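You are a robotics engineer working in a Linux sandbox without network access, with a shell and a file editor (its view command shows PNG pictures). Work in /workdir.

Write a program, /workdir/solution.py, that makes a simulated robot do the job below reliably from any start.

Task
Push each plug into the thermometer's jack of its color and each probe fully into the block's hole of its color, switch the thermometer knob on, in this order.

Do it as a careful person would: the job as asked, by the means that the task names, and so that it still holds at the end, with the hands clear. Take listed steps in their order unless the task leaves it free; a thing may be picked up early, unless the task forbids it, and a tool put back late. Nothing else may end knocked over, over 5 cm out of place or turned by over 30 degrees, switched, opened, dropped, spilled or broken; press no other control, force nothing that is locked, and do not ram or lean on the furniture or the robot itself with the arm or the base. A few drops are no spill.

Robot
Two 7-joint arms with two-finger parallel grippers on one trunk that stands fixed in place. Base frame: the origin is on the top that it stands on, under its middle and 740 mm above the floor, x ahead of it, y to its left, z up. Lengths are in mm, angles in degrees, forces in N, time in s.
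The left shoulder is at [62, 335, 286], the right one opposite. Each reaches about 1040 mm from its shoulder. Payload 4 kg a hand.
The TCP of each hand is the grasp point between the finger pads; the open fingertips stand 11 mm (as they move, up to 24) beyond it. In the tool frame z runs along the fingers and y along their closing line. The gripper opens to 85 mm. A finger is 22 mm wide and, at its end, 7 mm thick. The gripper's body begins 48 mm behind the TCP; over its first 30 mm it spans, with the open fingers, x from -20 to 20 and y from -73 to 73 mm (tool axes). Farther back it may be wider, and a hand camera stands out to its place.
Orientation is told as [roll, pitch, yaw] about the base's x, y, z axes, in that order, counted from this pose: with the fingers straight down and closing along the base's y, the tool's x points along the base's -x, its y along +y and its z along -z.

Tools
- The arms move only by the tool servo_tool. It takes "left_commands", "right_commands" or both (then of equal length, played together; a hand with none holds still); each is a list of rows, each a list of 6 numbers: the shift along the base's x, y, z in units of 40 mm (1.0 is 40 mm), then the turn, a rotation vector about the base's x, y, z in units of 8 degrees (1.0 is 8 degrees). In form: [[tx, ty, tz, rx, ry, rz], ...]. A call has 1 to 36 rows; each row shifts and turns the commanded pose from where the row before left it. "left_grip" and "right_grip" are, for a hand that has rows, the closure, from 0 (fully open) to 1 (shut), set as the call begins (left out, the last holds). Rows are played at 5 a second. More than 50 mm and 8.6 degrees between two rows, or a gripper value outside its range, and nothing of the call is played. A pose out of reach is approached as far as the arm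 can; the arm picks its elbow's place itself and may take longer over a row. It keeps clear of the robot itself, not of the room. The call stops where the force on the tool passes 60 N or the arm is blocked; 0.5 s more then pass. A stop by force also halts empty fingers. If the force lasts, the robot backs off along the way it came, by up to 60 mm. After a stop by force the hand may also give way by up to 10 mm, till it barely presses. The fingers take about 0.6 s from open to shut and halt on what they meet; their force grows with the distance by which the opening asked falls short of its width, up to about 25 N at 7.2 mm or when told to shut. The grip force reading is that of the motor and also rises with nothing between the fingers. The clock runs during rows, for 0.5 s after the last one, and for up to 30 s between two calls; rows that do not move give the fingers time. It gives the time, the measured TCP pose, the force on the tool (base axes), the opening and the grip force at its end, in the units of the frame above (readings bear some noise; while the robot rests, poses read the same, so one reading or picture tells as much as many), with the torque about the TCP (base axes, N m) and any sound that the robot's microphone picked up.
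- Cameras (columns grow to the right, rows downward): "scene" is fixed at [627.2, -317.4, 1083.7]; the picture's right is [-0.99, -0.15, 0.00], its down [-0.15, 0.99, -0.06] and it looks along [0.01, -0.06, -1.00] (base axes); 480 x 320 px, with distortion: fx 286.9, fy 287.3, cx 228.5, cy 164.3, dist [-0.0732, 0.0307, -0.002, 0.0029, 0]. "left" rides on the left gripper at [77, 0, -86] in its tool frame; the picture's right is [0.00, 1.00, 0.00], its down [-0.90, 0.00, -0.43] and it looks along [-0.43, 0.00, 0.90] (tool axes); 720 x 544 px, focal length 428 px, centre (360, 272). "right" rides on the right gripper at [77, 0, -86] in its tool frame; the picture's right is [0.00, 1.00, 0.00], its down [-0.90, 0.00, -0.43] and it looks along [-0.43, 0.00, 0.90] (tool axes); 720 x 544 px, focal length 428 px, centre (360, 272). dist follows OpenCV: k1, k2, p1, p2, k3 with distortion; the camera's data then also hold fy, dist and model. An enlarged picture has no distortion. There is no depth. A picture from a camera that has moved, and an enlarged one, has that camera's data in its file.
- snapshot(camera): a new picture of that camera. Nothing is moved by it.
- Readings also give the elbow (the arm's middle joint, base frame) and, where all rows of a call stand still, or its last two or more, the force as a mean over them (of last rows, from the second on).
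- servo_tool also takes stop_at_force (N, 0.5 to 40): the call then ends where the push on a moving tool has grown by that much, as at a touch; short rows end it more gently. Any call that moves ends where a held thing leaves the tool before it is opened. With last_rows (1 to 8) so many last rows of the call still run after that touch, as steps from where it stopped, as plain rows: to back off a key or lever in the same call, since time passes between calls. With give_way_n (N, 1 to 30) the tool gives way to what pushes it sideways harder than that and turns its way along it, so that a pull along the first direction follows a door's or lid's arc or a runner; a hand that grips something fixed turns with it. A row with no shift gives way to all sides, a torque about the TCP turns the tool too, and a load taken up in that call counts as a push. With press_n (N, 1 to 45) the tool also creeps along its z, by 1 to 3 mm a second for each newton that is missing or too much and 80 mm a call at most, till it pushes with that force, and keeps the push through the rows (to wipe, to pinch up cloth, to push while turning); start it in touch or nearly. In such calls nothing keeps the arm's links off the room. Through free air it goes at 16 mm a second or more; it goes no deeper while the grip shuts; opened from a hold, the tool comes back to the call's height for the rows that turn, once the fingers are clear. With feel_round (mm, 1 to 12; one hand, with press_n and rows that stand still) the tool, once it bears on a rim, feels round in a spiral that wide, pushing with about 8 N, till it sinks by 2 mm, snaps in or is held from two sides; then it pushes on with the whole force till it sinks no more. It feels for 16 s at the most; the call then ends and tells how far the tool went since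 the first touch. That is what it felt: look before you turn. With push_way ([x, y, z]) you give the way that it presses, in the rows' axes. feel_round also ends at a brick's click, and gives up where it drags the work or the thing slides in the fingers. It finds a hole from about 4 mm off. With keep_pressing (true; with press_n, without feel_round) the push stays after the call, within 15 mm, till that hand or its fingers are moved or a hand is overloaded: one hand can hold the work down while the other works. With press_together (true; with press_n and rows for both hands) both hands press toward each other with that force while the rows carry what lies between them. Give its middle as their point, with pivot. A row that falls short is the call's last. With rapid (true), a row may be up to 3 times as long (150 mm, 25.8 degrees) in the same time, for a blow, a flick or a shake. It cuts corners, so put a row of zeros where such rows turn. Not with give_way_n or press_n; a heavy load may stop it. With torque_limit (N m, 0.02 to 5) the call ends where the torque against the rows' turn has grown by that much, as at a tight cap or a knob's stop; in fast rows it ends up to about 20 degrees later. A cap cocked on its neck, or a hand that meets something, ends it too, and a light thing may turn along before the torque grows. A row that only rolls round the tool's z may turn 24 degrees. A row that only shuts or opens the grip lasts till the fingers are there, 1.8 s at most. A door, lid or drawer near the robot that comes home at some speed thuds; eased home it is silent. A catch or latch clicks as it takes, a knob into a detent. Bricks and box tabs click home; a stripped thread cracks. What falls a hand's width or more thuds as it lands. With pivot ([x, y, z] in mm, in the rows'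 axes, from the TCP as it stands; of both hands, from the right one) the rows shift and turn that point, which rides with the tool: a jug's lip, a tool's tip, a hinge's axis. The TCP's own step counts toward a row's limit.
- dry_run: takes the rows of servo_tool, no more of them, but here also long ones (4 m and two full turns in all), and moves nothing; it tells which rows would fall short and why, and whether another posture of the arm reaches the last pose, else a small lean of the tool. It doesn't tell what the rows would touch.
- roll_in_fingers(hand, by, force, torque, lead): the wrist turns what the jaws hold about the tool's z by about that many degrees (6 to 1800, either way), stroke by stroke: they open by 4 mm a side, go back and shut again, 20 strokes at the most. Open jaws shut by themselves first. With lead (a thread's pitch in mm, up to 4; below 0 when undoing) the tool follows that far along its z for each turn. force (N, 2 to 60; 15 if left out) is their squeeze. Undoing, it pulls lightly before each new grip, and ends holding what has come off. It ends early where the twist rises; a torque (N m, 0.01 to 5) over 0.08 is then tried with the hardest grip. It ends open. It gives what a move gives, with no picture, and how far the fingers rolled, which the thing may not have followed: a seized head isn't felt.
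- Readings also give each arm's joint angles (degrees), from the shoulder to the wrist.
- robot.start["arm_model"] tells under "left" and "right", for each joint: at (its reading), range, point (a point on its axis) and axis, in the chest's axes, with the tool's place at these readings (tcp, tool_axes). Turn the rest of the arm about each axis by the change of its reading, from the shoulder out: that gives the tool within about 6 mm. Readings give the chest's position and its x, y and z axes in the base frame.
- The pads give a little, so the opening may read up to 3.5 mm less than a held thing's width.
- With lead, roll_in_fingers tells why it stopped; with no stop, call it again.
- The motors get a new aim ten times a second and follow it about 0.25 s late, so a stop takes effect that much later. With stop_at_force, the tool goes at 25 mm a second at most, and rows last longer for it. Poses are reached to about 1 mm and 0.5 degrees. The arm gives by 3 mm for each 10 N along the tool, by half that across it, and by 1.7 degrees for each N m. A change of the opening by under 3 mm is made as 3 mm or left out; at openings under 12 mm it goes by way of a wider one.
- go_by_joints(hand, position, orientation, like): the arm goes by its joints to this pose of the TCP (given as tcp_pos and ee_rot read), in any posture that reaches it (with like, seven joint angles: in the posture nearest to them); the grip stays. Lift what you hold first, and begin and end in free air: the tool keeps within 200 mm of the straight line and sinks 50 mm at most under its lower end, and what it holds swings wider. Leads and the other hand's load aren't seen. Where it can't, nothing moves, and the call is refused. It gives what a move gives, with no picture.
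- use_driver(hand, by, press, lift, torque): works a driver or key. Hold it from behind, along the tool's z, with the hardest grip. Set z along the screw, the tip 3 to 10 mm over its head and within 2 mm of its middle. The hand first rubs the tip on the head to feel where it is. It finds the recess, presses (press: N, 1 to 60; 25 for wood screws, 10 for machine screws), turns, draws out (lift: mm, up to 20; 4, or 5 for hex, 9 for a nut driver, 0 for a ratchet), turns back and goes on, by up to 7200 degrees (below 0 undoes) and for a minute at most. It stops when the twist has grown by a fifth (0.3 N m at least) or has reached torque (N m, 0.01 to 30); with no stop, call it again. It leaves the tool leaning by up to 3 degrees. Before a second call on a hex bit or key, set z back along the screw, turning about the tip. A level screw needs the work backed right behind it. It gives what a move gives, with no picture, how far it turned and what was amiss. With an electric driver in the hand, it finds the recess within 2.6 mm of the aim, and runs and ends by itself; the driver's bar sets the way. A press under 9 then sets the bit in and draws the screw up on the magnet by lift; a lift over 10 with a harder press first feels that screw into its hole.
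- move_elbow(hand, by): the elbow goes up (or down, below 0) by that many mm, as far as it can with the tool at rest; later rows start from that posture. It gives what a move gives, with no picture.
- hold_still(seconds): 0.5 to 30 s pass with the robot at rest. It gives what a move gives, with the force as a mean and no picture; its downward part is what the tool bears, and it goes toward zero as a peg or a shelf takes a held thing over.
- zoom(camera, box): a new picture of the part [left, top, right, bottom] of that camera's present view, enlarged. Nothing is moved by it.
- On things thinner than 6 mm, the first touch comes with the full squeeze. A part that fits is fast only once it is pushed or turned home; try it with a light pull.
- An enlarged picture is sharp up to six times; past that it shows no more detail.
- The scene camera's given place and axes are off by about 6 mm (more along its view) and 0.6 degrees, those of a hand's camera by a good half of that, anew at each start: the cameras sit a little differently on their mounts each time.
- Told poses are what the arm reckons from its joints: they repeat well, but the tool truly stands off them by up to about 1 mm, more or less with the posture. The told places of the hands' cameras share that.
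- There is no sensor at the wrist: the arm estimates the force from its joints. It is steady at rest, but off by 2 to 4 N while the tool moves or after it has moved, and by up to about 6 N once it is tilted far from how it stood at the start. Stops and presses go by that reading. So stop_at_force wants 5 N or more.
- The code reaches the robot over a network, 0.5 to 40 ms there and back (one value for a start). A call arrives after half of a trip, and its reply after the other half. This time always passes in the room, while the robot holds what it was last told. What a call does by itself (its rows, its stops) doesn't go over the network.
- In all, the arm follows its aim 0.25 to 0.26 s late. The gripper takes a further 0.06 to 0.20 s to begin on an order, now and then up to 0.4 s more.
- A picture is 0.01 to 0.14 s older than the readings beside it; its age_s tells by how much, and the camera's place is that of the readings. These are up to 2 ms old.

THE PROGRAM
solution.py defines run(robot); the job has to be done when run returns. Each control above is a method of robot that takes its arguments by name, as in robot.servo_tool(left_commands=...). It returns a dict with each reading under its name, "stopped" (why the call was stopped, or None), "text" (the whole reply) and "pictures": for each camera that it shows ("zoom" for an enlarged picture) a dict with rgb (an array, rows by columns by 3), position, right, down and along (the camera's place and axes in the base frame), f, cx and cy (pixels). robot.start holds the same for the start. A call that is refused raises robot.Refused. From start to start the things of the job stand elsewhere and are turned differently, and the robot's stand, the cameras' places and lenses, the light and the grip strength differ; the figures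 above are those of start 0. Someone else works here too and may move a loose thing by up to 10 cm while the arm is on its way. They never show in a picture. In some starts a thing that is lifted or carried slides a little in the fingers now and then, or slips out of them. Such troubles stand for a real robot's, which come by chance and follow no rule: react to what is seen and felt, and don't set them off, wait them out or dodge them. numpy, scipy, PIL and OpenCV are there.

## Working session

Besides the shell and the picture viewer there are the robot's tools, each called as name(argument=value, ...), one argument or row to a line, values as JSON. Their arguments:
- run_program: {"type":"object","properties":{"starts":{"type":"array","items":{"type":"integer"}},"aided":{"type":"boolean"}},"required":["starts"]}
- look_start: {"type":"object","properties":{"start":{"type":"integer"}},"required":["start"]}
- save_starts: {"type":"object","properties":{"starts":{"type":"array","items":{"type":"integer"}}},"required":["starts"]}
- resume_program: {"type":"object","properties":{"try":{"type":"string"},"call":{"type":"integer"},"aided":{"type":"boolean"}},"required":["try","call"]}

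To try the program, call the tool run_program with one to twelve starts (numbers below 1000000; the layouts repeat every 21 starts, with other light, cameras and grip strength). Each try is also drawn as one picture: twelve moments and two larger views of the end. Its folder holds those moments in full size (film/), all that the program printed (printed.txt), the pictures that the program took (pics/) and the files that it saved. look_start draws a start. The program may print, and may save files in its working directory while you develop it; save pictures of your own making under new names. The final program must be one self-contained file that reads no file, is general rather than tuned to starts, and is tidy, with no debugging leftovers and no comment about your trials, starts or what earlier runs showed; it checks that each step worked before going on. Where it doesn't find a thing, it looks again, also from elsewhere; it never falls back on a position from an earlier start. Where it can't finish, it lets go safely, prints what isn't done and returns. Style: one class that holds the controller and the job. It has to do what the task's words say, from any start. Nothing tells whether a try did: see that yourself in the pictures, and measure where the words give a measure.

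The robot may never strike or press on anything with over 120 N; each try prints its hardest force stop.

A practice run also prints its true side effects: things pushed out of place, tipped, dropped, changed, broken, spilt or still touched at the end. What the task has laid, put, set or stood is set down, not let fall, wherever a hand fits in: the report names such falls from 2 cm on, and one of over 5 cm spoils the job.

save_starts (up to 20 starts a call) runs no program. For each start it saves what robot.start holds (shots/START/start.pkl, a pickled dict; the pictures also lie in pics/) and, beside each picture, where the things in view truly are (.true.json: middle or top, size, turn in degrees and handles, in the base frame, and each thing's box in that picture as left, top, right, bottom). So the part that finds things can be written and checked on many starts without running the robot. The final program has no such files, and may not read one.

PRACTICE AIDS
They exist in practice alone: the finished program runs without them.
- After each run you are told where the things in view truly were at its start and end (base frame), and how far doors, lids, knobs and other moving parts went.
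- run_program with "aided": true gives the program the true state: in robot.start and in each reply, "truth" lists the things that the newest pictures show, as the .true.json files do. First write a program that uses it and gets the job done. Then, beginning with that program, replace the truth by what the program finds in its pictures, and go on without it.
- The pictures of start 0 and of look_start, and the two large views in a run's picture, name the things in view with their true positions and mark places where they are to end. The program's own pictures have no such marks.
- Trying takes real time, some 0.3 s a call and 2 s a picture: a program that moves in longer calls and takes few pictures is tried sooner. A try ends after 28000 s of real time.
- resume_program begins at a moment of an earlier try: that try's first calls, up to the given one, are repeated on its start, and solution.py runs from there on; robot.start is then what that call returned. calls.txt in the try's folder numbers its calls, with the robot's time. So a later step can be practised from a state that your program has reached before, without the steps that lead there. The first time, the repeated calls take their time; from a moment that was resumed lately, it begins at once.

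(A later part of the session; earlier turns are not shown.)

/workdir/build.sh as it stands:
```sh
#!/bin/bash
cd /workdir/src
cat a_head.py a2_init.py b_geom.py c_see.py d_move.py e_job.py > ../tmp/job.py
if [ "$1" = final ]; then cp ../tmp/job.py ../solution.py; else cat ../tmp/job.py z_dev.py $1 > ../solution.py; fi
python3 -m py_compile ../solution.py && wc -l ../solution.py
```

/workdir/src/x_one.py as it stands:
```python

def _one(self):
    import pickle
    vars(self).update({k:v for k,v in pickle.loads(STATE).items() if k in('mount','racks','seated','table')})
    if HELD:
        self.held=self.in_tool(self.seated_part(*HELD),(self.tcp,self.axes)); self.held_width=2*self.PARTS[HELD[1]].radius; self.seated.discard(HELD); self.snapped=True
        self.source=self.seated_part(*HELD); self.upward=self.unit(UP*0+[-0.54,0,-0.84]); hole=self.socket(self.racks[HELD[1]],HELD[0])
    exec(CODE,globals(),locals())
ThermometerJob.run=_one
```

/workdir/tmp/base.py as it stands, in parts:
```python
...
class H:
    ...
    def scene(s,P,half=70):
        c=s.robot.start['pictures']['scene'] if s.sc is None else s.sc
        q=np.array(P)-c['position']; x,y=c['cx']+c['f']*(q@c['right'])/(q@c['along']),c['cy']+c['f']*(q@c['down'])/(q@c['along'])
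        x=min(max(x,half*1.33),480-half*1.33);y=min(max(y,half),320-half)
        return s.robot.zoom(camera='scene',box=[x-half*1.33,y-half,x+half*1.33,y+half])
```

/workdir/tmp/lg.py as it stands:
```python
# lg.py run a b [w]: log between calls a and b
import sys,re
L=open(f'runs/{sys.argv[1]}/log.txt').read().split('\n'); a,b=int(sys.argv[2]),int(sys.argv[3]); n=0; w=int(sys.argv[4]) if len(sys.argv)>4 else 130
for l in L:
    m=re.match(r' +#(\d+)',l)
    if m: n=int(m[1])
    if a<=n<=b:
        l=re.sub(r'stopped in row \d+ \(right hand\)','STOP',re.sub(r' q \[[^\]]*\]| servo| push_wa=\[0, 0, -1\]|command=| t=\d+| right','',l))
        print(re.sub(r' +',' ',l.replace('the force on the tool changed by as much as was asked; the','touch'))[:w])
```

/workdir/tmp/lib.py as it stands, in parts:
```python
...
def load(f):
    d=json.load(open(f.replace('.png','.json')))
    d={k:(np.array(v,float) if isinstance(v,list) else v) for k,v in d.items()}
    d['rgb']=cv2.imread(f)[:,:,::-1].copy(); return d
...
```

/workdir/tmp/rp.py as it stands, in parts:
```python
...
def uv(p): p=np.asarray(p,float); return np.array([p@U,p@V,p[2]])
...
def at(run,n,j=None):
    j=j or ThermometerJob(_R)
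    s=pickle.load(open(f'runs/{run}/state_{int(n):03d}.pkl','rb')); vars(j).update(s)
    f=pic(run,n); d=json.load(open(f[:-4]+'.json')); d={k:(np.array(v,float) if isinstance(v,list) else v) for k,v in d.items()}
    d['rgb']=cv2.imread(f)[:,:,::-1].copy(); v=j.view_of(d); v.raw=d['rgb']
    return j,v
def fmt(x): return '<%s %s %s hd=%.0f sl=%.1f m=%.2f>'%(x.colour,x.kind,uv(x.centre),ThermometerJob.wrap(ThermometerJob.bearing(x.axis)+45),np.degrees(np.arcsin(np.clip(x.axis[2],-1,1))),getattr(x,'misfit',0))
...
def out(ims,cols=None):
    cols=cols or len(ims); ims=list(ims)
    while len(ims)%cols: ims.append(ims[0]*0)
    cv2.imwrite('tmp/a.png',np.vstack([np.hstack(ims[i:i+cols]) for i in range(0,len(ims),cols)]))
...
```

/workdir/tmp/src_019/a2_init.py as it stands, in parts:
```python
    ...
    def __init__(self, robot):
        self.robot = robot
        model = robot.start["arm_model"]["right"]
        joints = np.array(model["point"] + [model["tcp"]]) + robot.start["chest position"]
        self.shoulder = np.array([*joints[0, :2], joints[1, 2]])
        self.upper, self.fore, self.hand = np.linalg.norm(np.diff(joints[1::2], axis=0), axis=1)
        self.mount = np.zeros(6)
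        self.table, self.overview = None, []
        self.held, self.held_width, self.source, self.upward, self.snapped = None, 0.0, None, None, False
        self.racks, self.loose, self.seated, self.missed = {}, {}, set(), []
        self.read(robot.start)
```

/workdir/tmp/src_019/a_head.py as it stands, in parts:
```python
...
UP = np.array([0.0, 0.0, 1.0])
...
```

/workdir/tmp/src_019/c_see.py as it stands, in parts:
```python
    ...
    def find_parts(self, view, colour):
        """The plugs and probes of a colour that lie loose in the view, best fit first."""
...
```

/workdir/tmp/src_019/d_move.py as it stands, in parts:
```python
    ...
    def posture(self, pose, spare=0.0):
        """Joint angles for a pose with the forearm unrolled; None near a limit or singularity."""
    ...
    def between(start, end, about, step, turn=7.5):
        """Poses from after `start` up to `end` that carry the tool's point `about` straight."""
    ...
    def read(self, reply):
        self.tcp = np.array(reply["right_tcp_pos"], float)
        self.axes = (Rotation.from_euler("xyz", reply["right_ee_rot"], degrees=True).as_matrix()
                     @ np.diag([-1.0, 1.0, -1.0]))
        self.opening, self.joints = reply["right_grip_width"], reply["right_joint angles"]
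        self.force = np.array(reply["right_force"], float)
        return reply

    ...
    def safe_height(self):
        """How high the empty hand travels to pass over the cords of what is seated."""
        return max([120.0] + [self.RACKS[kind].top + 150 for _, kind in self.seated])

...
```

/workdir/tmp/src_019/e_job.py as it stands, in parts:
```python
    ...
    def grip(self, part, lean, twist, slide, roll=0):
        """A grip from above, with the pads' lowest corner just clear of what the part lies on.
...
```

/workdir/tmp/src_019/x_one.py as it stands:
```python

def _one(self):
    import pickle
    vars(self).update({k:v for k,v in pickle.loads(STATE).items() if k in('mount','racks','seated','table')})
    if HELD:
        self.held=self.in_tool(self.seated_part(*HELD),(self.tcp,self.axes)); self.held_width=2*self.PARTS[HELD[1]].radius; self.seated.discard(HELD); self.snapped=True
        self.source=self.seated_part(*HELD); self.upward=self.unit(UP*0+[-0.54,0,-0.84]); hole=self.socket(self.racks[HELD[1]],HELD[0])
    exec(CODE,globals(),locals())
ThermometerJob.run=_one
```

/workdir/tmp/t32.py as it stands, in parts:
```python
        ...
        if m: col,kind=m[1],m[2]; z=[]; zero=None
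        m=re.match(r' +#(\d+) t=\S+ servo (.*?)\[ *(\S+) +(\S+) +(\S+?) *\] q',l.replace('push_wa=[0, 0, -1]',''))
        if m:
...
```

View /workdir/tmp/a.png

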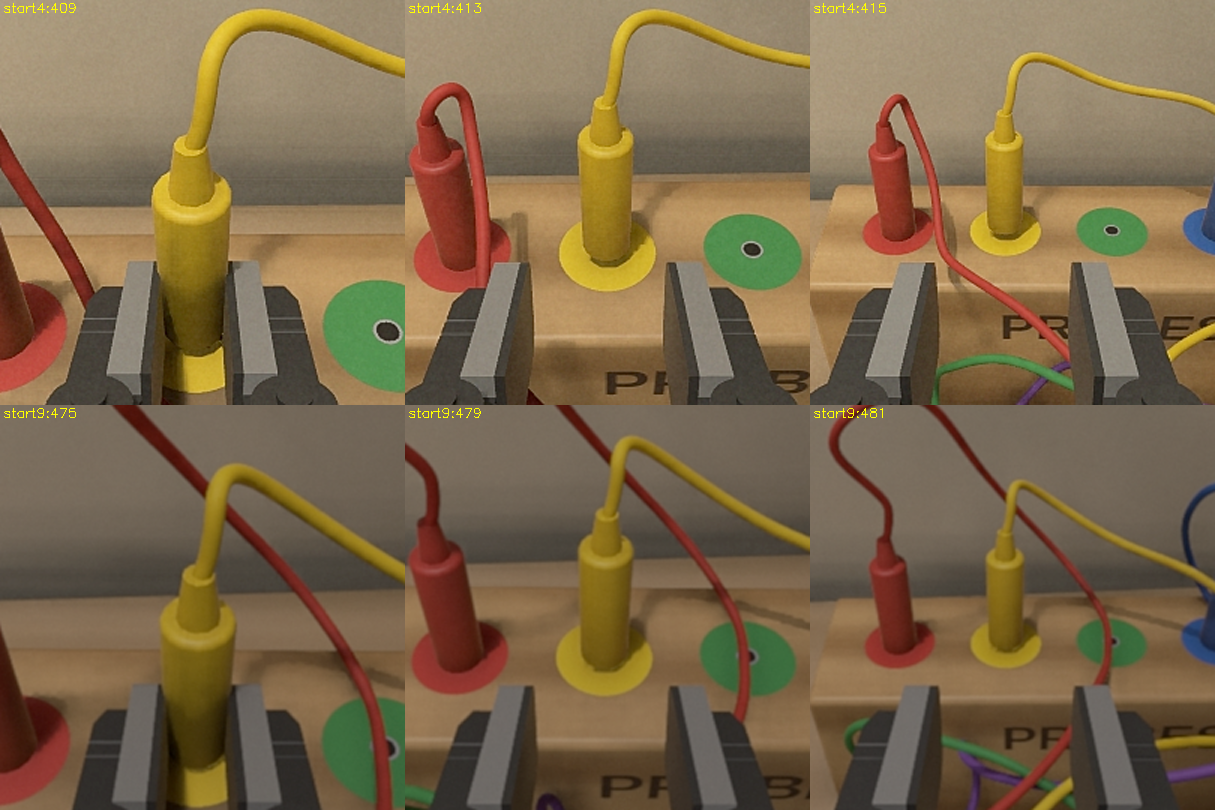

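```bash
cd /workdir && cat > tmp/t40.py <<'E'
from rp import *
j,v=at('019_start1',357)
j.loose={};j.missed=[]
p=j.find_parts(v,'red')[0]; print(fmt(p))
g=j.grip(p,28,0,7); j.opening=45
goal=(g.pose[0]+55*UP,g.pose[1])
print(j.posture((j.tcp,j.axes)),j.posture(goal),j.safe_height())
for h in (0,30,60,90,120,150,180): print(h,j.posture((goal[0]+h*UP,goal[1])))
for s in j.between((j.tcp*(1,1,0)+230*UP,j.axes),(goal[0]*(1,1,0)+230*UP,goal[1]),np.zeros(3),36): print(uv(s[0]),j.posture(s))
print(j.upper,j.fore,j.hand,uv(j.shoulder))
E
python3 tmp/t40.py; cat tmp/mk.py; python3 -c "import mujoco" 
```

```text
<red probe [767.7  68.    7. ] hd=25 sl=-0.0 m=0.06>
[-59.3  41.1 -36.1  91.7   0.   47.6  76.8] [-18.   73.4  -1.2  26.    0.  108.6  -2.4] 230.0
0 [-18.   73.4  -1.2  26.    0.  108.6  -2.4]
30 None
60 None
90 None
120 None
150 None
180 None
[768.7   4.5 230. ] [-54.6  34.4 -34.1  82.4   0.   62.4  65.5]
[769.7  11.4 230. ] [-47.3  34.2 -27.1  79.1   0.   65.9  58.1]
[770.8  18.3 230. ] [-40.3  35.  -20.4  75.2   0.   70.1  50.8]
[771.8  25.2 230. ] [-34.2  36.7 -14.6  70.5   0.   75.   43.8]
[772.8  32.1 230. ] [-29.1  39.2  -9.8  65.1   0.   80.6  37. ]
[773.8  38.9 230. ] [-25.2  42.4  -6.2  58.9   0.   86.8  30.3]
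[774.8  45.8 230. ] [-22.4  46.3  -3.6  51.8   0.   93.7  23.7]
[775.9  52.7 230. ] [-20.4  50.8  -1.9  43.5   0.  101.4  17.2]
[776.9  59.6 230. ] [-19.2  56.3  -1.1  33.3   0.  110.1  10.7]
[777.9  66.4 230. ] None
[778.9  73.3 230. ] None
420.81222653340296 314.426986755272 309.5004038769578 [ 275.8 -190.8  285.8]
# mk.py run state_n "held or None" "code": dev build that resumes with that state
import sys,pickle,os
s=pickle.load(open(f'runs/{sys.argv[1]}/state_{int(sys.argv[2]):03d}.pkl','rb')); s={k:s[k] for k in('mount','racks','seated','table')}
os.system('./build.sh x_one.py >/dev/null'); open('solution.py','a').write(f'\nSTATE={pickle.dumps(s)!r}\nHELD={sys.argv[3]}\nCODE={sys.argv[4]!r}\n')
```

```bash
cd /workdir && cat > tmp/t41.py <<'E'
from rp import *
ims=[]
for n in (0,3,6,9,12,17):
    s=pickle.load(open(f'shots/{n}/start.pkl','rb')); p=s['pictures']['scene']
    d=json.load(open(glob.glob(f'shots/{n}/pics/*scene.json')[0]))
    uu,vv=np.meshgrid(np.arange(150,1300,2.5),np.arange(480,-120,-2.5)); P=(uu[...,None]*U+vv[...,None]*V).reshape(-1,3)
    R=np.stack([p['right'],p['down'],p['along']]); L=(P-p['position'])@R.T
    px=cv2.projectPoints(L,np.zeros(3),np.zeros(3),np.array([[p['f'],0,p['cx']],[0,d.get('fy',p['f']),p['cy']],[0,0,1.]]),np.array(d.get('dist',[0]*5),float))[0].reshape(*uu.shape,2).astype(np.float32)
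    im=cv2.remap(p['rgb'][:,:,::-1],px[...,0],px[...,1],cv2.INTER_CUBIC); im=(255*(im/255.)**.7).astype(np.uint8)
    for u in range(200,1300,100): cv2.putText(im,str(u//100),(int((u-150)/2.5)-3,235),0,.35,(0,255,255),1); im[::4,int((u-150)/2.5)]=255
    ims.append(im)
out(ims,3)
E
python3 tmp/t41.py
```

```text
(no output)
```

View /workdir/tmp/a.png

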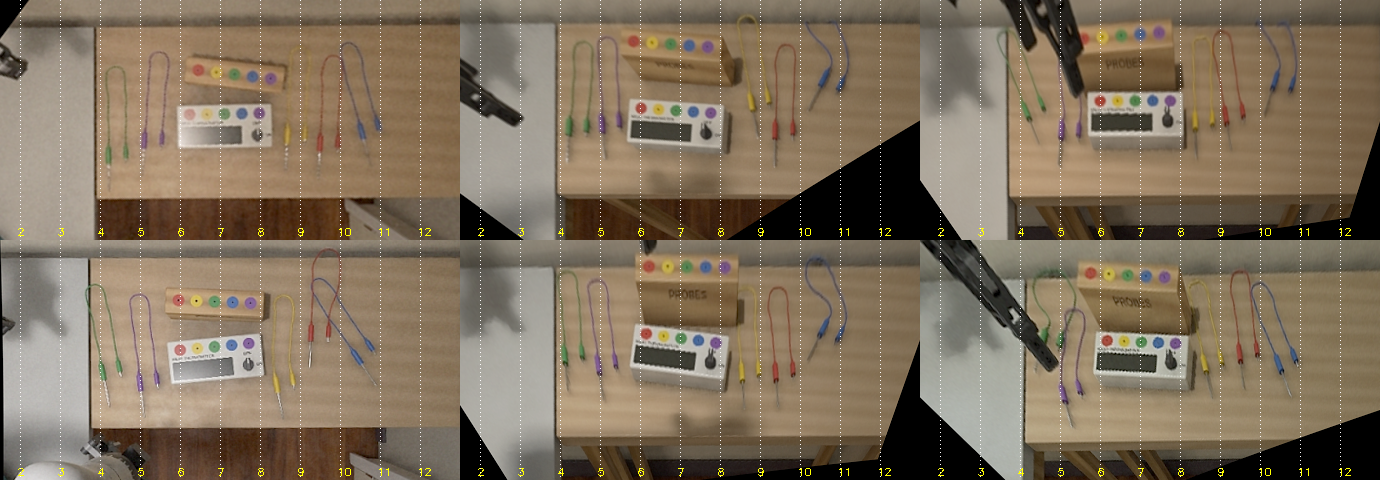

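```bash
cd /workdir && python3 tmp/mk.py 019_start4 415 None "
rack=self.racks['probe']; hole=self.socket(rack,'yellow'); back=self.heading(rack.yaw-90)
axes=self.leaning(UP,back,10); corner=np.array([-11,0,24.])
top=hole+44*UP
self.open_to(10.5)
self.move((top+6*UP+40*back-axes@corner,axes))
self.settle((top+5*UP-5*back-axes@corner,axes),corner)
self.look()
self.lower(12,2)
for f in (15,22,30,38,45):
    self.play([],rest=6,press_n=f,push_way=[0,0,-1]); self.look(); print(f,self.snapped,self.robot.truth['yellow probe']['centre'])
self.ease_off()
self.shift(4*UP); self.shift(70*back); self.look_at(hole,250,20)
" && sed -n '413,416p' runs/019_start4/calls.txt
```

```text
413 733.1 s snapshot
414 734.8 s servo_tool
415 734.8 s snapshot
416 736.5 s servo_tool
```

resume_program(
  try="019_start4",
  call=415,
  aided=true,
)

```text
start 4: the program ran to its end; ended at 756 s after 20 calls; force stops 0; side effects: none; picture: runs/020_start4/film.png
truly, at the start (base frame, mm): red lead middle [862.0, -489.0, 2.0]; red plug middle [794.0, -596.0, 6.0], turned -42.0 degrees; red probe middle [738.0, -591.0, 7.0], turned -42.0 degrees; yellow lead middle [809.0, -405.0, 2.0]; yellow plug middle [752.0, -518.0, 6.0], turned -36.0 degrees; yellow probe middle [698.0, -520.0, 7.0], turned -36.0 degrees; green lead middle [485.0, -105.0, 2.0]; green plug middle [436.0, -222.0, 6.0], turned -32.0 degrees; green probe middle [382.0, -227.0, 7.0], turned -32.0 degrees; blue lead middle [956.0, -502.0, 2.0]; blue plug middle [898.0, -614.0, 6.0], turned -37.0 degrees; blue probe middle [843.0, -615.0, 7.0], turned -37.0 degrees; purple lead middle [530.0, -179.0, 2.0]; purple plug middle [484.0, -297.0, 6.0], turned -31.0 degrees; purple probe middle [429.0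, -304.0, 7.0], turned -31.0 degrees; thermometer knob middle [654.0, -453.0, 43.0], turned to 0.0 degrees (shut 0.0, open 90.0)
truly, at the end (base frame, mm): red lead middle [631.0, -317.0, 96.0]; red probe middle [649.0, -203.0, 70.0], turned 162.0 degrees; yellow lead middle [703.0, -307.0, 101.0]; yellow probe middle [678.0, -232.0, 70.0], turned -110.0 degrees; green lead middle [580.0, -266.0, 39.0]; green plug middle [634.0, -368.0, 46.0], turned -48.0 degrees; green probe middle [372.0, -198.0, 7.0], turned 77.0 degrees; blue lead middle [664.0, -405.0, 88.0]; blue plug middle [664.0, -397.0, 46.0], turned -36.0 degrees; blue probe middle [738.0, -292.0, 70.0], turned -73.0 degrees; purple lead middle [624.0, -307.0, 39.0]; purple plug middle [694.0, -426.0, 46.0], turned -38.0 degrees; purple probe middle [413.0, -293.0, 7.0], turned -72.0 degrees; thermometer knob middle [654.0, -459.0, 43.0], turned to 0.0 degrees (shut 0.0, open 90.0); probe block middle [708.0, -262.0, 40.0], turned -45.0 degrees; meat thermometer middle [614.0, -388.0, 17.0], turned -44.0 degrees
truly, parts that move: thermometer knob turns from 0 (shut) to 90 (open) degrees: 0 at the start, 0 to 0 on the way, 0 at the end
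15 True [679.0, -232.0, 70.0]
22 True [679.0, -232.0, 70.0]
30 True [679.0, -232.0, 70.0]
38 True [679.0, -232.0, 70.0]
45 True [679.0, -232.0, 70.0]
real 30 s
```

```bash
cd /workdir && python3 tmp/lg.py 020_start4 1 12 130; python3 tmp/pv.py 020_start4 0.6 3 4 7 20
```

```text
 #1 3 grip=0.88 [645. 195.4 157.4] F [ 0.8 1.2 -2.6] w 10.5 
 #2 3 [644.4 254.3 144.7] F [-0.7 1.6 -1. ] w 10.5 
 #3 4 [644.7 298.9 144.9] F [ 1.4 1.6 -2.4] w 10.5 
 #4 snapshot
 #5 4 stop_at=6 [644.5 298.8 137.7] F [ 1.1 1.8 -1.5] w 10.5 STOP: touch 
 #6 6 press_n=15 [645. 299. 133.5] F [-0.9 -0.3 10.2] w 10.5 heard: snap
 #7 snapshot
 #8 6 press_n=22 [645.2 299. 133.1] F [-2.3 -1.8 20.5] w 10.8 
 #9 snapshot
 #10 6 press_n=30 [645. 299.2 132.8] F [-3.2 -2.8 28.5] w 10.8 
 #11 snapshot
 #12 6 press_n=38 [645. 299.1 132.5] F [-3.6 -3.7 36. ] w 10.8 
```

View /workdir/tmp/a.png

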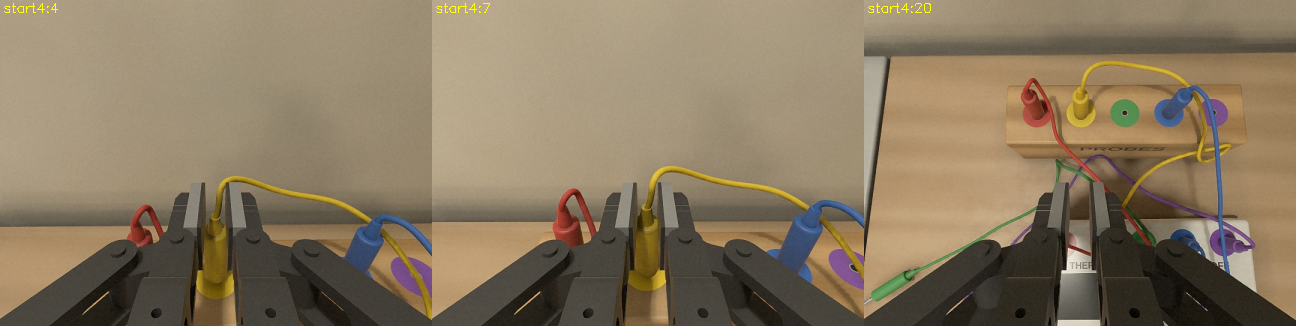

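```bash
cd /workdir && echo S1; python3 tmp/lg.py 019_start1 322 348 110 | grep -v -E 'snapshot|truth'| cut -c1-100; echo S2; grep -n -B22 'draw_out it slipped' runs/019_start2/log.txt | sed -E 's/ q \[[^]]*\]//; s/ +/ /g; s/push_wa=\[0, 0, -1\]//' | cut -c1-130
```

```text
S1
< find_hole [611.7 304.6 80. ]
< fit_held <red probe c=[618.3 299.8 193.7] hd=-6 sl=86 m=24.60>
 #323 4 [615. 273.6 192.1] F [ 2.4 -0.2 0.9] w 13.7 
< find_hole None
< fit_held <red probe c=[618.2 299.4 193.4] hd=-123 sl=90 m=17.46>
< cord_near False
 #325 1 [601.4 279. 179.1] F [ 1.7 -0.4 1.4] w 13.7 
 #326 9 stop_at=6 [601.6 280. 167.5] F [2.3 0.1 0. ] w 13.7 STOP: touch 
 #327 1 [601.7 279.3 172.5] F [2.3 1.3 0.1] w 13.7 
 touched err [12.9 -3.6 19.7]
 #328 2 [608.3 279.9 171.3] F [2.3 0.6 2. ] w 13.7 
 #329 2 [608.5 279. 171.1] F [2.3 0.5 1.8] w 13.7 
 #330 5 stop_at=6 [608.7 279.1 167.6] F [2.1 0.2 3.3] w 13.7 STOP: touch 
 #331 3 press_n=10 feel_ro=4 [608. 279.5 163.6] F [ 1.6 -0. 9.4] w 13.7 
< enter False
> draw_out ([611.7 304.6 80. ])
 #332 6 press_n=4 [607.9 279.2 163.8] F [2.4 0.5 4.7] w 13.7 
 #333 4 give_wa=4 [608.1 278.6 182.7] F [ 3.1 0. -1.1] w 13.7 
 #334 3 give_wa=4 [607.4 278.3 195.5] F [ 3. -0.1 1.4] w 13.7 
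 #335 7 [598.4 210.4 221.8] F [1.8 0.7 0.6] w 13.7 
 #337 7 [614.7 273.7 191. ] F [ 1.4 -0.1 3.2] w 13.7 
< find_hole None
< fit_held <red probe c=[618.6 300.2 195.2] hd=125 sl=87 m=47.21>
 #339 2 [614.1 277.3 176.2] F [2.4 1. 2.6] w 13.7 
 #340 9 stop_at=6 [614.3 278.4 162.7] F [1.8 0.8 3.2] w 13.7 STOP: touch 
 #341 1 [614.3 277.8 167.6] F [ 2. -0. 1.5] w 13.7 
 #342 1 [600.8 279.5 175.9] F [ 2.6 -0.2 0.7] w 13.7 
 #343 9 stop_at=6 [600.9 280.3 163. ] F [2.8 1.3 2.9] w 13.7 STOP: touch 
 #344 1 [600.9 280. 167.8] F [1.6 0.1 0.7] w 13.7 
 touched err [15.5 -5.9 21.9]
> brush ([611.4 304.9 80. ],[-0.1 -1. 0. ],16)
 #345 2 [608. 278.7 163.4] F [2. 0.3 1.2] w 13.7 
 #346 36 [622.3 285.8 164.1] F [0.7 0. 1.6] w 13.7 
 #347 10 [604.8 263.7 164.2] F [ 2.3 -0.3 2.8] w 13.7 
 #348 1 [604.6 264. 179.7] F [ 2.1 -0.9 1.4] w 13.7 
!! seat the hand cannot come to its socket
> lay_down ()
S2
743- #487 t=876 servo command=5 stop_at=6 [646.5 271.5 164.6] F [-0.7 -2.7 2.5] w 13.2 stopped in row 5 (right hand): the force on
744- #488 t=882 servo command=3 press_n=10 feel_ro=4  [643.6 268.8 157.9] F [-2.3 -2.3 8.4] w 0.0 stopped in row 3 (right hand): t
745-< enter True
746- #489 t=886 servo command=15 stop_at=12 [643.9 268.7 100.6] F [-1.4 -3.3 1.8] w 0.0 
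747- #490 t=887 servo command=6 press_n=15.0  [643.6 269.5 95.9] F [-2.2 -6.4 11.7] w 0.0 
748- #491 t=889 servo command=6 press_n=15.0  [643.2 269.7 95.6] F [-1.3 -3. 14. ] w 0.0 
749- #492 t=891 servo command=7 press_n=15.0  [643. 270.2 96.2] F [-3.6 -4.1 15. ] w 0.0 
750- #493 t=893 servo command=7 press_n=15.0  [642.7 269.9 95.8] F [-2.6 -4.6 15.3] w 0.0 
751- #494 t=895 servo command=7 press_n=15.0  [641.8 270. 95.5] F [-1.2 -4.5 15. ] w 0.0 
752- #495 t=897 servo command=7 press_n=15.0  [640.9 269.8 94.6] F [-2.3 -0.7 15.3] w 0.0 
753- #496 t=899 servo command=7 press_n=15.0  [640.2 270. 94.4] F [-2.2 -5.6 14.5] w 0.0 
754- #497 t=901 servo command=8 press_n=15.0  [640.6 270.6 95.2] F [-2.8 -4. 15.2] w 0.0 
755- #498 t=903 servo command=6 press_n=4  [638.9 270.3 95.5] F [-2.3 -2.3 6.7] w 0.0 
756- #499 snapshot right
757-< standing_out None
758-> draw_out ([647.9 297.5 80. ])
759- #500 t=905 servo command=6 press_n=4  [638.9 270.3 95.6] F [-2. -2.8 3.7] w 0.0 
760- #501 t=906 servo command=4 give_wa=4 [639.7 269.9 115.1] F [-0.8 -2.5 -0.2] w 0.0 
761- #502 t=907 servo command=4 give_wa=4 [639.3 269.9 134.6] F [-1.8 -3.6 0.7] w 0.0 
762- #503 t=909 servo command=4 give_wa=4 [639.4 270.1 154.8] F [ 0.6 -2.2 -0.1] w 0.0 
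763- #504 t=910 servo command=4 give_wa=4 [639.9 270. 175.5] F [-3.1 -3.4 0.7] w 0.0 
764- #505 t=911 servo command=4 give_wa=4 [639.3 270.2 192.1] F [-2.4 -3.7 2.3] w 0.0 
765:!! draw_out it slipped from the fingers
```

```bash
cd /workdir && python3 tmp/lg.py 019_start2 470 488 130 | grep -v snapshot; grep -n snapshot runs/019_start2/log.txt | awk -F'#' '{print $2+0}' | awk '$1>465 && $1<490' | xargs; python3 tmp/pv.py 019_start2 1.0 4 476 481 484 019_start1:320 322 324 338 crop=190,60,530,480
```

```text
< find_hole [647.7 297.7 80. ]
< fit_held <yellow probe c=[653.4 295.7 194.1] hd=93 sl=86 m=23.64>
 truth [654.8 289.9 167. ] hd 180.0 tilt 4 err [-1.3 3.7 -2.8]
 #471 2 [652.9 268.3 179. ] F [-2.7 -4.7 1.3] w 13.2 
 #472 9 stop_at=6 [653.3 268.6 165. ] F [-2.5 -1.3 1. ] w 13.2 STOP: touch 
 #473 1 [652.7 268.3 169.8] F [-2.1 -3.3 -1. ] w 13.2 
 #474 1 [639.7 270. 177.9] F [-0.5 -2.9 1.4] w 13.2 
 #475 9 stop_at=6 [640.5 270.5 164.9] F [-0.9 -3.5 2.8] w 13.2 STOP: touch 
 #476 1 [639.9 269.9 170.2] F [-1.5 -4.3 1. ] w 13.2 
 touched err [11.4 -1.7 21.8]
> brush ([647.7 297.7 80. ],[-0.1 -1. 0. ],20)
 #477 2 [646.6 270.4 165.3] F [-2.1 -3. 0.4] w 13.2 
 #478 36 [664.5 279.5 166.2] F [-0.8 -3.2 -0.4] w 13.2 
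 #479 10 [644.7 250.2 166. ] F [-2.3 -2.2 0.4] w 13.2 
 #480 1 [644.3 250.2 181.2] F [-1.6 -3.1 -0.8] w 13.2 
 #481 4 [652.4 265.2 189.1] F [-0.5 -3.6 0.8] w 13.2 
< find_hole [647.9 297.5 80. ]
< fit_held <yellow probe c=[653.9 292.7 192. ] hd=67 sl=89 m=23.73>
 truth [654.1 289.2 164. ] hd 180.0 tilt 2 err [-0.4 3. -2. ]
< cord_near False
 #483 1 [640.4 271. 177.2] F [-2.1 -2.9 1.4] w 13.2 
 #484 9 stop_at=6 [640.1 271.4 164.4] F [-0.7 -1.8 2.8] w 13.2 STOP: touch 
 #485 1 [640.3 271.2 169.1] F [-1.2 -3.6 -0.3] w 13.2 
 touched err [11.5 -4.4 18.9]
 #486 2 [647. 270.8 168.7] F [-0.7 -4.4 -1. ] w 13.2 
 #487 5 stop_at=6 [646.5 271.5 164.6] F [-0.7 -2.7 2.5] w 13.2 STOP: touch 
 #488 3 press_n=10 feel_ro=4 [643.6 268.8 157.9] F [-2.3 -2.3 8.4] w 0.0 STOP: the held thing left the tool; the commanded pose is
< enter True
466 468 470 482
```

View /workdir/tmp/a.png

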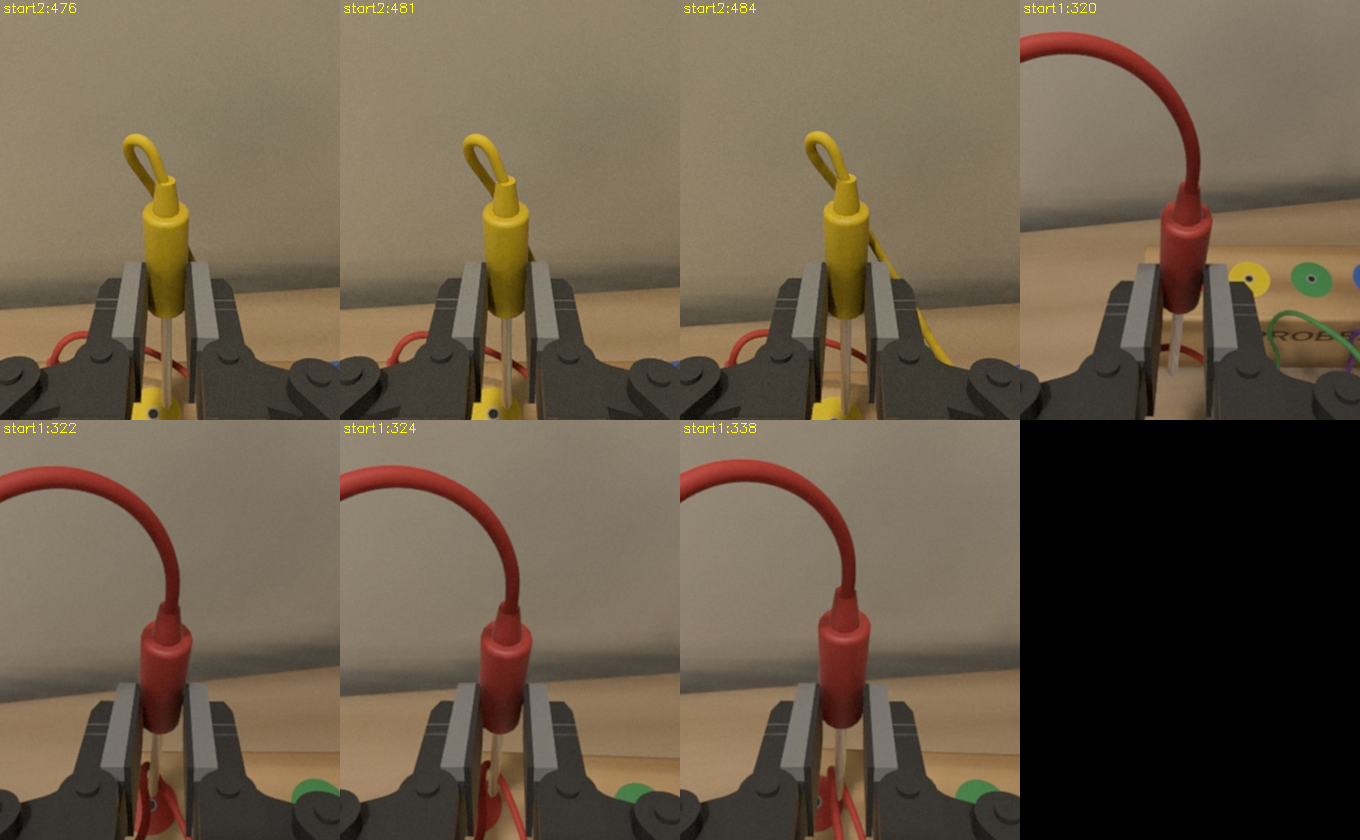

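```bash
cd /workdir && cat > tmp/t42.py <<'E'
import re,glob,sys,numpy as np
P=lambda l:np.array(re.search(r'\[([^\]]*)\] q',l)[1].split(),float)
n={'plug':0,'probe':0}
for pat in sys.argv[1:]:
  for run in sorted(glob.glob(f'runs/{pat}')):
    L=open(run+'/log.txt').read().split('\n')
    for i,l in enumerate(L):
        m=re.match(r'< fit_held <(\w+) (\w+)',l)
        if m: name=m[1],m[2]; err=L[i+1][L[i+1].find('tilt'):]
        if l.startswith('< enter'):
            n[name[1]]+=1
            if 'feel_ro' in L[i-1]: print(run[5:],L[i-1].split()[0],*name,l[8:],(P(L[i-1])-P(L[i-2])).round(1),err)
print(n)
E
python3 tmp/t42.py '019_*' '016_*'
```

```text
019_start0 #74 green plug True [ 0.3 -0.7 -8.3] tilt 1 err [2.7 1.6 1.6]
019_start0 #376 yellow probe False [-0.5  1.  -2.3] tilt 2 err [ 3.2  4.  -0.9]
019_start0 #472 green probe False [-0.8  1.5 -3. ] tilt 3 err [ 3.1  3.  -1.9]
019_start0 #499 green probe False [ 0.1 -0.5 -2.9] tilt 2 err [ 2.7  3.5 -0.7]
019_start0 #524 green probe False [-0.4 -0.1 -2.9] tilt 1 err [ 3.2  3.7 -1.5]
019_start0 #550 green probe True [ -0.3  -0.2 -37.7] tilt 2 err [ 2.5  3.2 -1.3]
019_start0 #585 purple probe False [ 0.3  1.  -3. ] tilt 0 err [2.9 1.8 0.1]
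019_start0 #611 purple probe False [ 0.1  1.9 -2.9] tilt 2 err [ 3.7  3.4 -1.4]
019_start1 #294 blue probe True [  0.5  -0.3 -36.3] tilt 3 err [ 0.1  1.8 -4.4]
019_start1 #331 red probe False [-0.7  0.4 -4. ] tilt 0 err [ 0.3  1.2 -0.6]
019_start12 #235 red plug True [ 2.8  3.1 -9.5] tilt 1 err [-1.5  1.4 -0.6]
019_start12 #371 red probe False [ 0.4  1.  -2.9] tilt 1 err [-0.8  1.2 -0.5]
019_start12 #397 red probe False [ 0.1  0.6 -2.9] tilt 2 err [-0.9  2.  -1.2]
019_start17 #298 blue plug True [ -3.5   4.  -12.1] tilt 1 err [ 0.1  0.1 -0.6]
019_start2 #53 purple plug True [-1.1  1.9 -6.4] tilt 15 err [-1.4  3.5 -1. ]
019_start2 #385 yellow probe False [-0.2  1.9 -2.7] tilt 1 err [-0.9  2.2  0. ]
019_start2 #410 yellow probe False [-0.2  2.  -3.3] tilt 2 err [-1.4  2.4 -2. ]
019_start2 #435 yellow probe False [ 0.3  0.8 -3.4] tilt 2 err [-1.4  2.8 -0.9]
019_start2 #461 yellow probe False [-1.2  1.4 -3.7] tilt 3 err [-0.7  1.5 -0.3]
019_start2 #488 yellow probe True [-2.9 -2.7 -6.7] tilt 2 err [-0.4  3.  -2. ]
019_start2 #644 purple probe False [ 0.3  0.3 -2.3] tilt 1 err [-0.4  7.5 -9.9]
019_start2 #675 purple probe True [  0.6  -0.3 -36.5] tilt 1 err [-0.6  2.6 -1.4]
019_start3 #381 red probe False [ 0.1  1.3 -2.6] tilt 1 err [-0.6 -0.3 -0.9]
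019_start3 #411 red probe False [ 5.6 -1.6 -4.7] tilt 10 err [-1.9  0.7  6.5]
019_start3 #440 red probe False [ 0.4 -0.1 -2.5] tilt 1 err [-1.5  0.5 -0.2]
019_start3 #477 red probe False [-0.5  0.9 -3. ] tilt 1 err [ 0.1 -0.7  1. ]
019_start3 #553 yellow probe False [-0.3  1.3 -3.1] tilt 1 err [-0.7  0.3  0.2]
019_start3 #580 yellow probe False [-0.4 -0.4 -2.7] tilt 3 err [-0.3 -0.  -0.3]
019_start3 #605 yellow probe False [-0.3 -0.2 -2.9] tilt 3 err [-0.9 -0.2 -0.2]
019_start3 #631 yellow probe False [-0.6  0.9 -2.8] tilt 3 err [-0.1 -0.3 -0.3]
019_start3 #690 green probe False [-0.1  0.1 -2.8] tilt 0 err [-0.9  0.2 -0.8]
019_start3 #715 green probe False [ 0.  -0.2 -2.8] tilt 2 err [-0.4  0.9 -4.1]
019_start3 #741 green probe True [ -2.   -1.1 -38.1] tilt 2 err [-0.5 -0.8  0.1]
019_start4 #230 blue plug True [ 1.9 -3.9 -8. ] tilt 0 err [-0.2  0.5  0.3]
019_start4 #370 yellow probe False [-0.1  0.3 -2.4] tilt 1 err [-0.4  1.4  1.3]
019_start6 #53 purple plug True [-0.7  1.6 -6.2] tilt 11 err [ 0.5  3.  -6. ]
019_start7 #41 purple plug True [-0.3 -1.2 -8.2] tilt 1 err [ 1.  -0.4  0. ]
019_start7 #275 blue plug True [-1.  -1.5 -7.8] tilt 3 err [ 0.8  0.3 -1.1]
019_start7 #379 red probe False [ 0.5  1.5 -2.1] tilt 0 err [ 1.2  0.8 -3.1]
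019_start7 #404 red probe False [-0.5  1.8 -2.6] tilt 1 err [ 1.3  1.3 -3.1]
019_start7 #480 yellow probe False [-0.1  1.2 -2.6] tilt 0 err [ 1.4  0.5 -0.9]
019_start7 #544 green probe False [ 0.1  0.4 -2.5] tilt 1 err [ 1.   1.  -2.2]
019_start7 #571 green probe False [-0.4  1.7 -2.5] tilt 2 err [ 1.1  1.2 -1.4]
019_start7 #661 green probe False [ 0.   1.  -3.6] tilt 2 err [ 1.3 -0.3 -1.9]
019_start7 #688 green probe False [ 0.2  0.5 -3.4] tilt 1 err [ 1.3  1.2 -3.1]
019_start7 #713 green probe False [ 0.8 -0.4 -3.9] tilt 1 err [ 0.9  2.6 -6.7]
019_start7 #743 green probe False [ 0.2  1.3 -3.1] tilt 1 err [ 0.6  0.6 -2. ]
019_start7 #768 green probe False [ 0.2  1.1 -3. ] tilt 2 err [ 1.   1.  -3.5]
019_start7 #793 green probe False [-1.   0.2 -4. ] tilt 2 err [ 0.8  0.9 -2.6]
019_start7 #818 green probe True [  6.4   0.1 -28.9] tilt 2 err [ 0.6  1.8 -2.2]
019_start8 #60 purple plug True [-1.2 -2.9 -7. ] tilt 0 err [ -0.5   1.4 -10.6]
019_start9 #222 blue plug True [-6.3  5.1 -7.2] tilt 1 err [ 0.1  0.9 -1.8]
019_start9 #260 blue probe False [-0.9  1.2 -2.3] tilt 1 err [-0.   0.4 -1.9]
019_start9 #386 yellow probe False [-0.5  1.5 -2.2] tilt 1 err [ 0.1  0.1 -1.1]
019_start9 #413 yellow probe False [ 0.1  1.  -2.3] tilt 1 err [-0.1  0.2 -1.5]
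019_start9 #438 yellow probe False [-0.1  1.7 -1.9] tilt 1 err [-0.1  1.1 -1.8]
019_start9 #572 purple probe False [ 0.3  1.4 -2.2] tilt 1 err [-0.5  0.6 -1.2]
019_start9 #597 purple probe False [-0.2  1.1 -2.1] tilt 2 err [ 0.1  0.7 -1.4]
019_start9 #622 purple probe False [ 0.   0.  -2.2] tilt 2 err [ 0.3  0.6 -0.6]
016_start0 #71 green plug True [  1.3   3.9 -11.6] tilt 0 err [2.7 0.9 1.2]
016_start0 #198 blue plug True [-0.6  5.7 -6.5] tilt 5 err [2.2 0.7 2.1]
016_start1 #37 purple plug True [ 2.   5.6 -8.6] tilt 1 err [-0.6  0.1  1. ]
016_start1 #117 yellow plug True [ 4.   1.  -7.8] tilt 1 err [-0.2  0.4  1.1]
016_start10 #431 purple probe True [ -0.7  -0.9 -70.1] tilt 1 err [ 0.6  2.4 -1.9]
016_start12 #39 purple plug True [ 0.4 -0.5 -5.6] tilt 1 err [-1.2  1.6  0.1]
016_start14 #315 yellow probe False [-0.8  0.6 -2.2] tilt 1 err [ 0.7  1.  -1.2]
016_start16 #278 blue plug True [ 0.3 -0.8 -7.7] tilt 6 err [-0.9  0.6  0.8]
016_start16 #363 red probe True [ -0.6   0.  -37.1] tilt 1 err [-0.3  3.1 -5.1]
016_start19 #550 purple probe False [-0.4  0.  -1.7] tilt 1 err [-0.1  0.8 -0.1]
016_start4 #73 green plug True [-8.5  5.9 -9. ] tilt 0 err [-0.4  0.1  0.6]
016_start8 #159 yellow plug True [ 0.6  0.4 -8.3] tilt 1 err [ 0.3  0.6 -1.5]
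016_start9 #110 yellow plug True [  3.2  -2.5 -10.5] tilt 2 err [0.1 0.4 0.5]
{'plug': 119, 'probe': 130}
```

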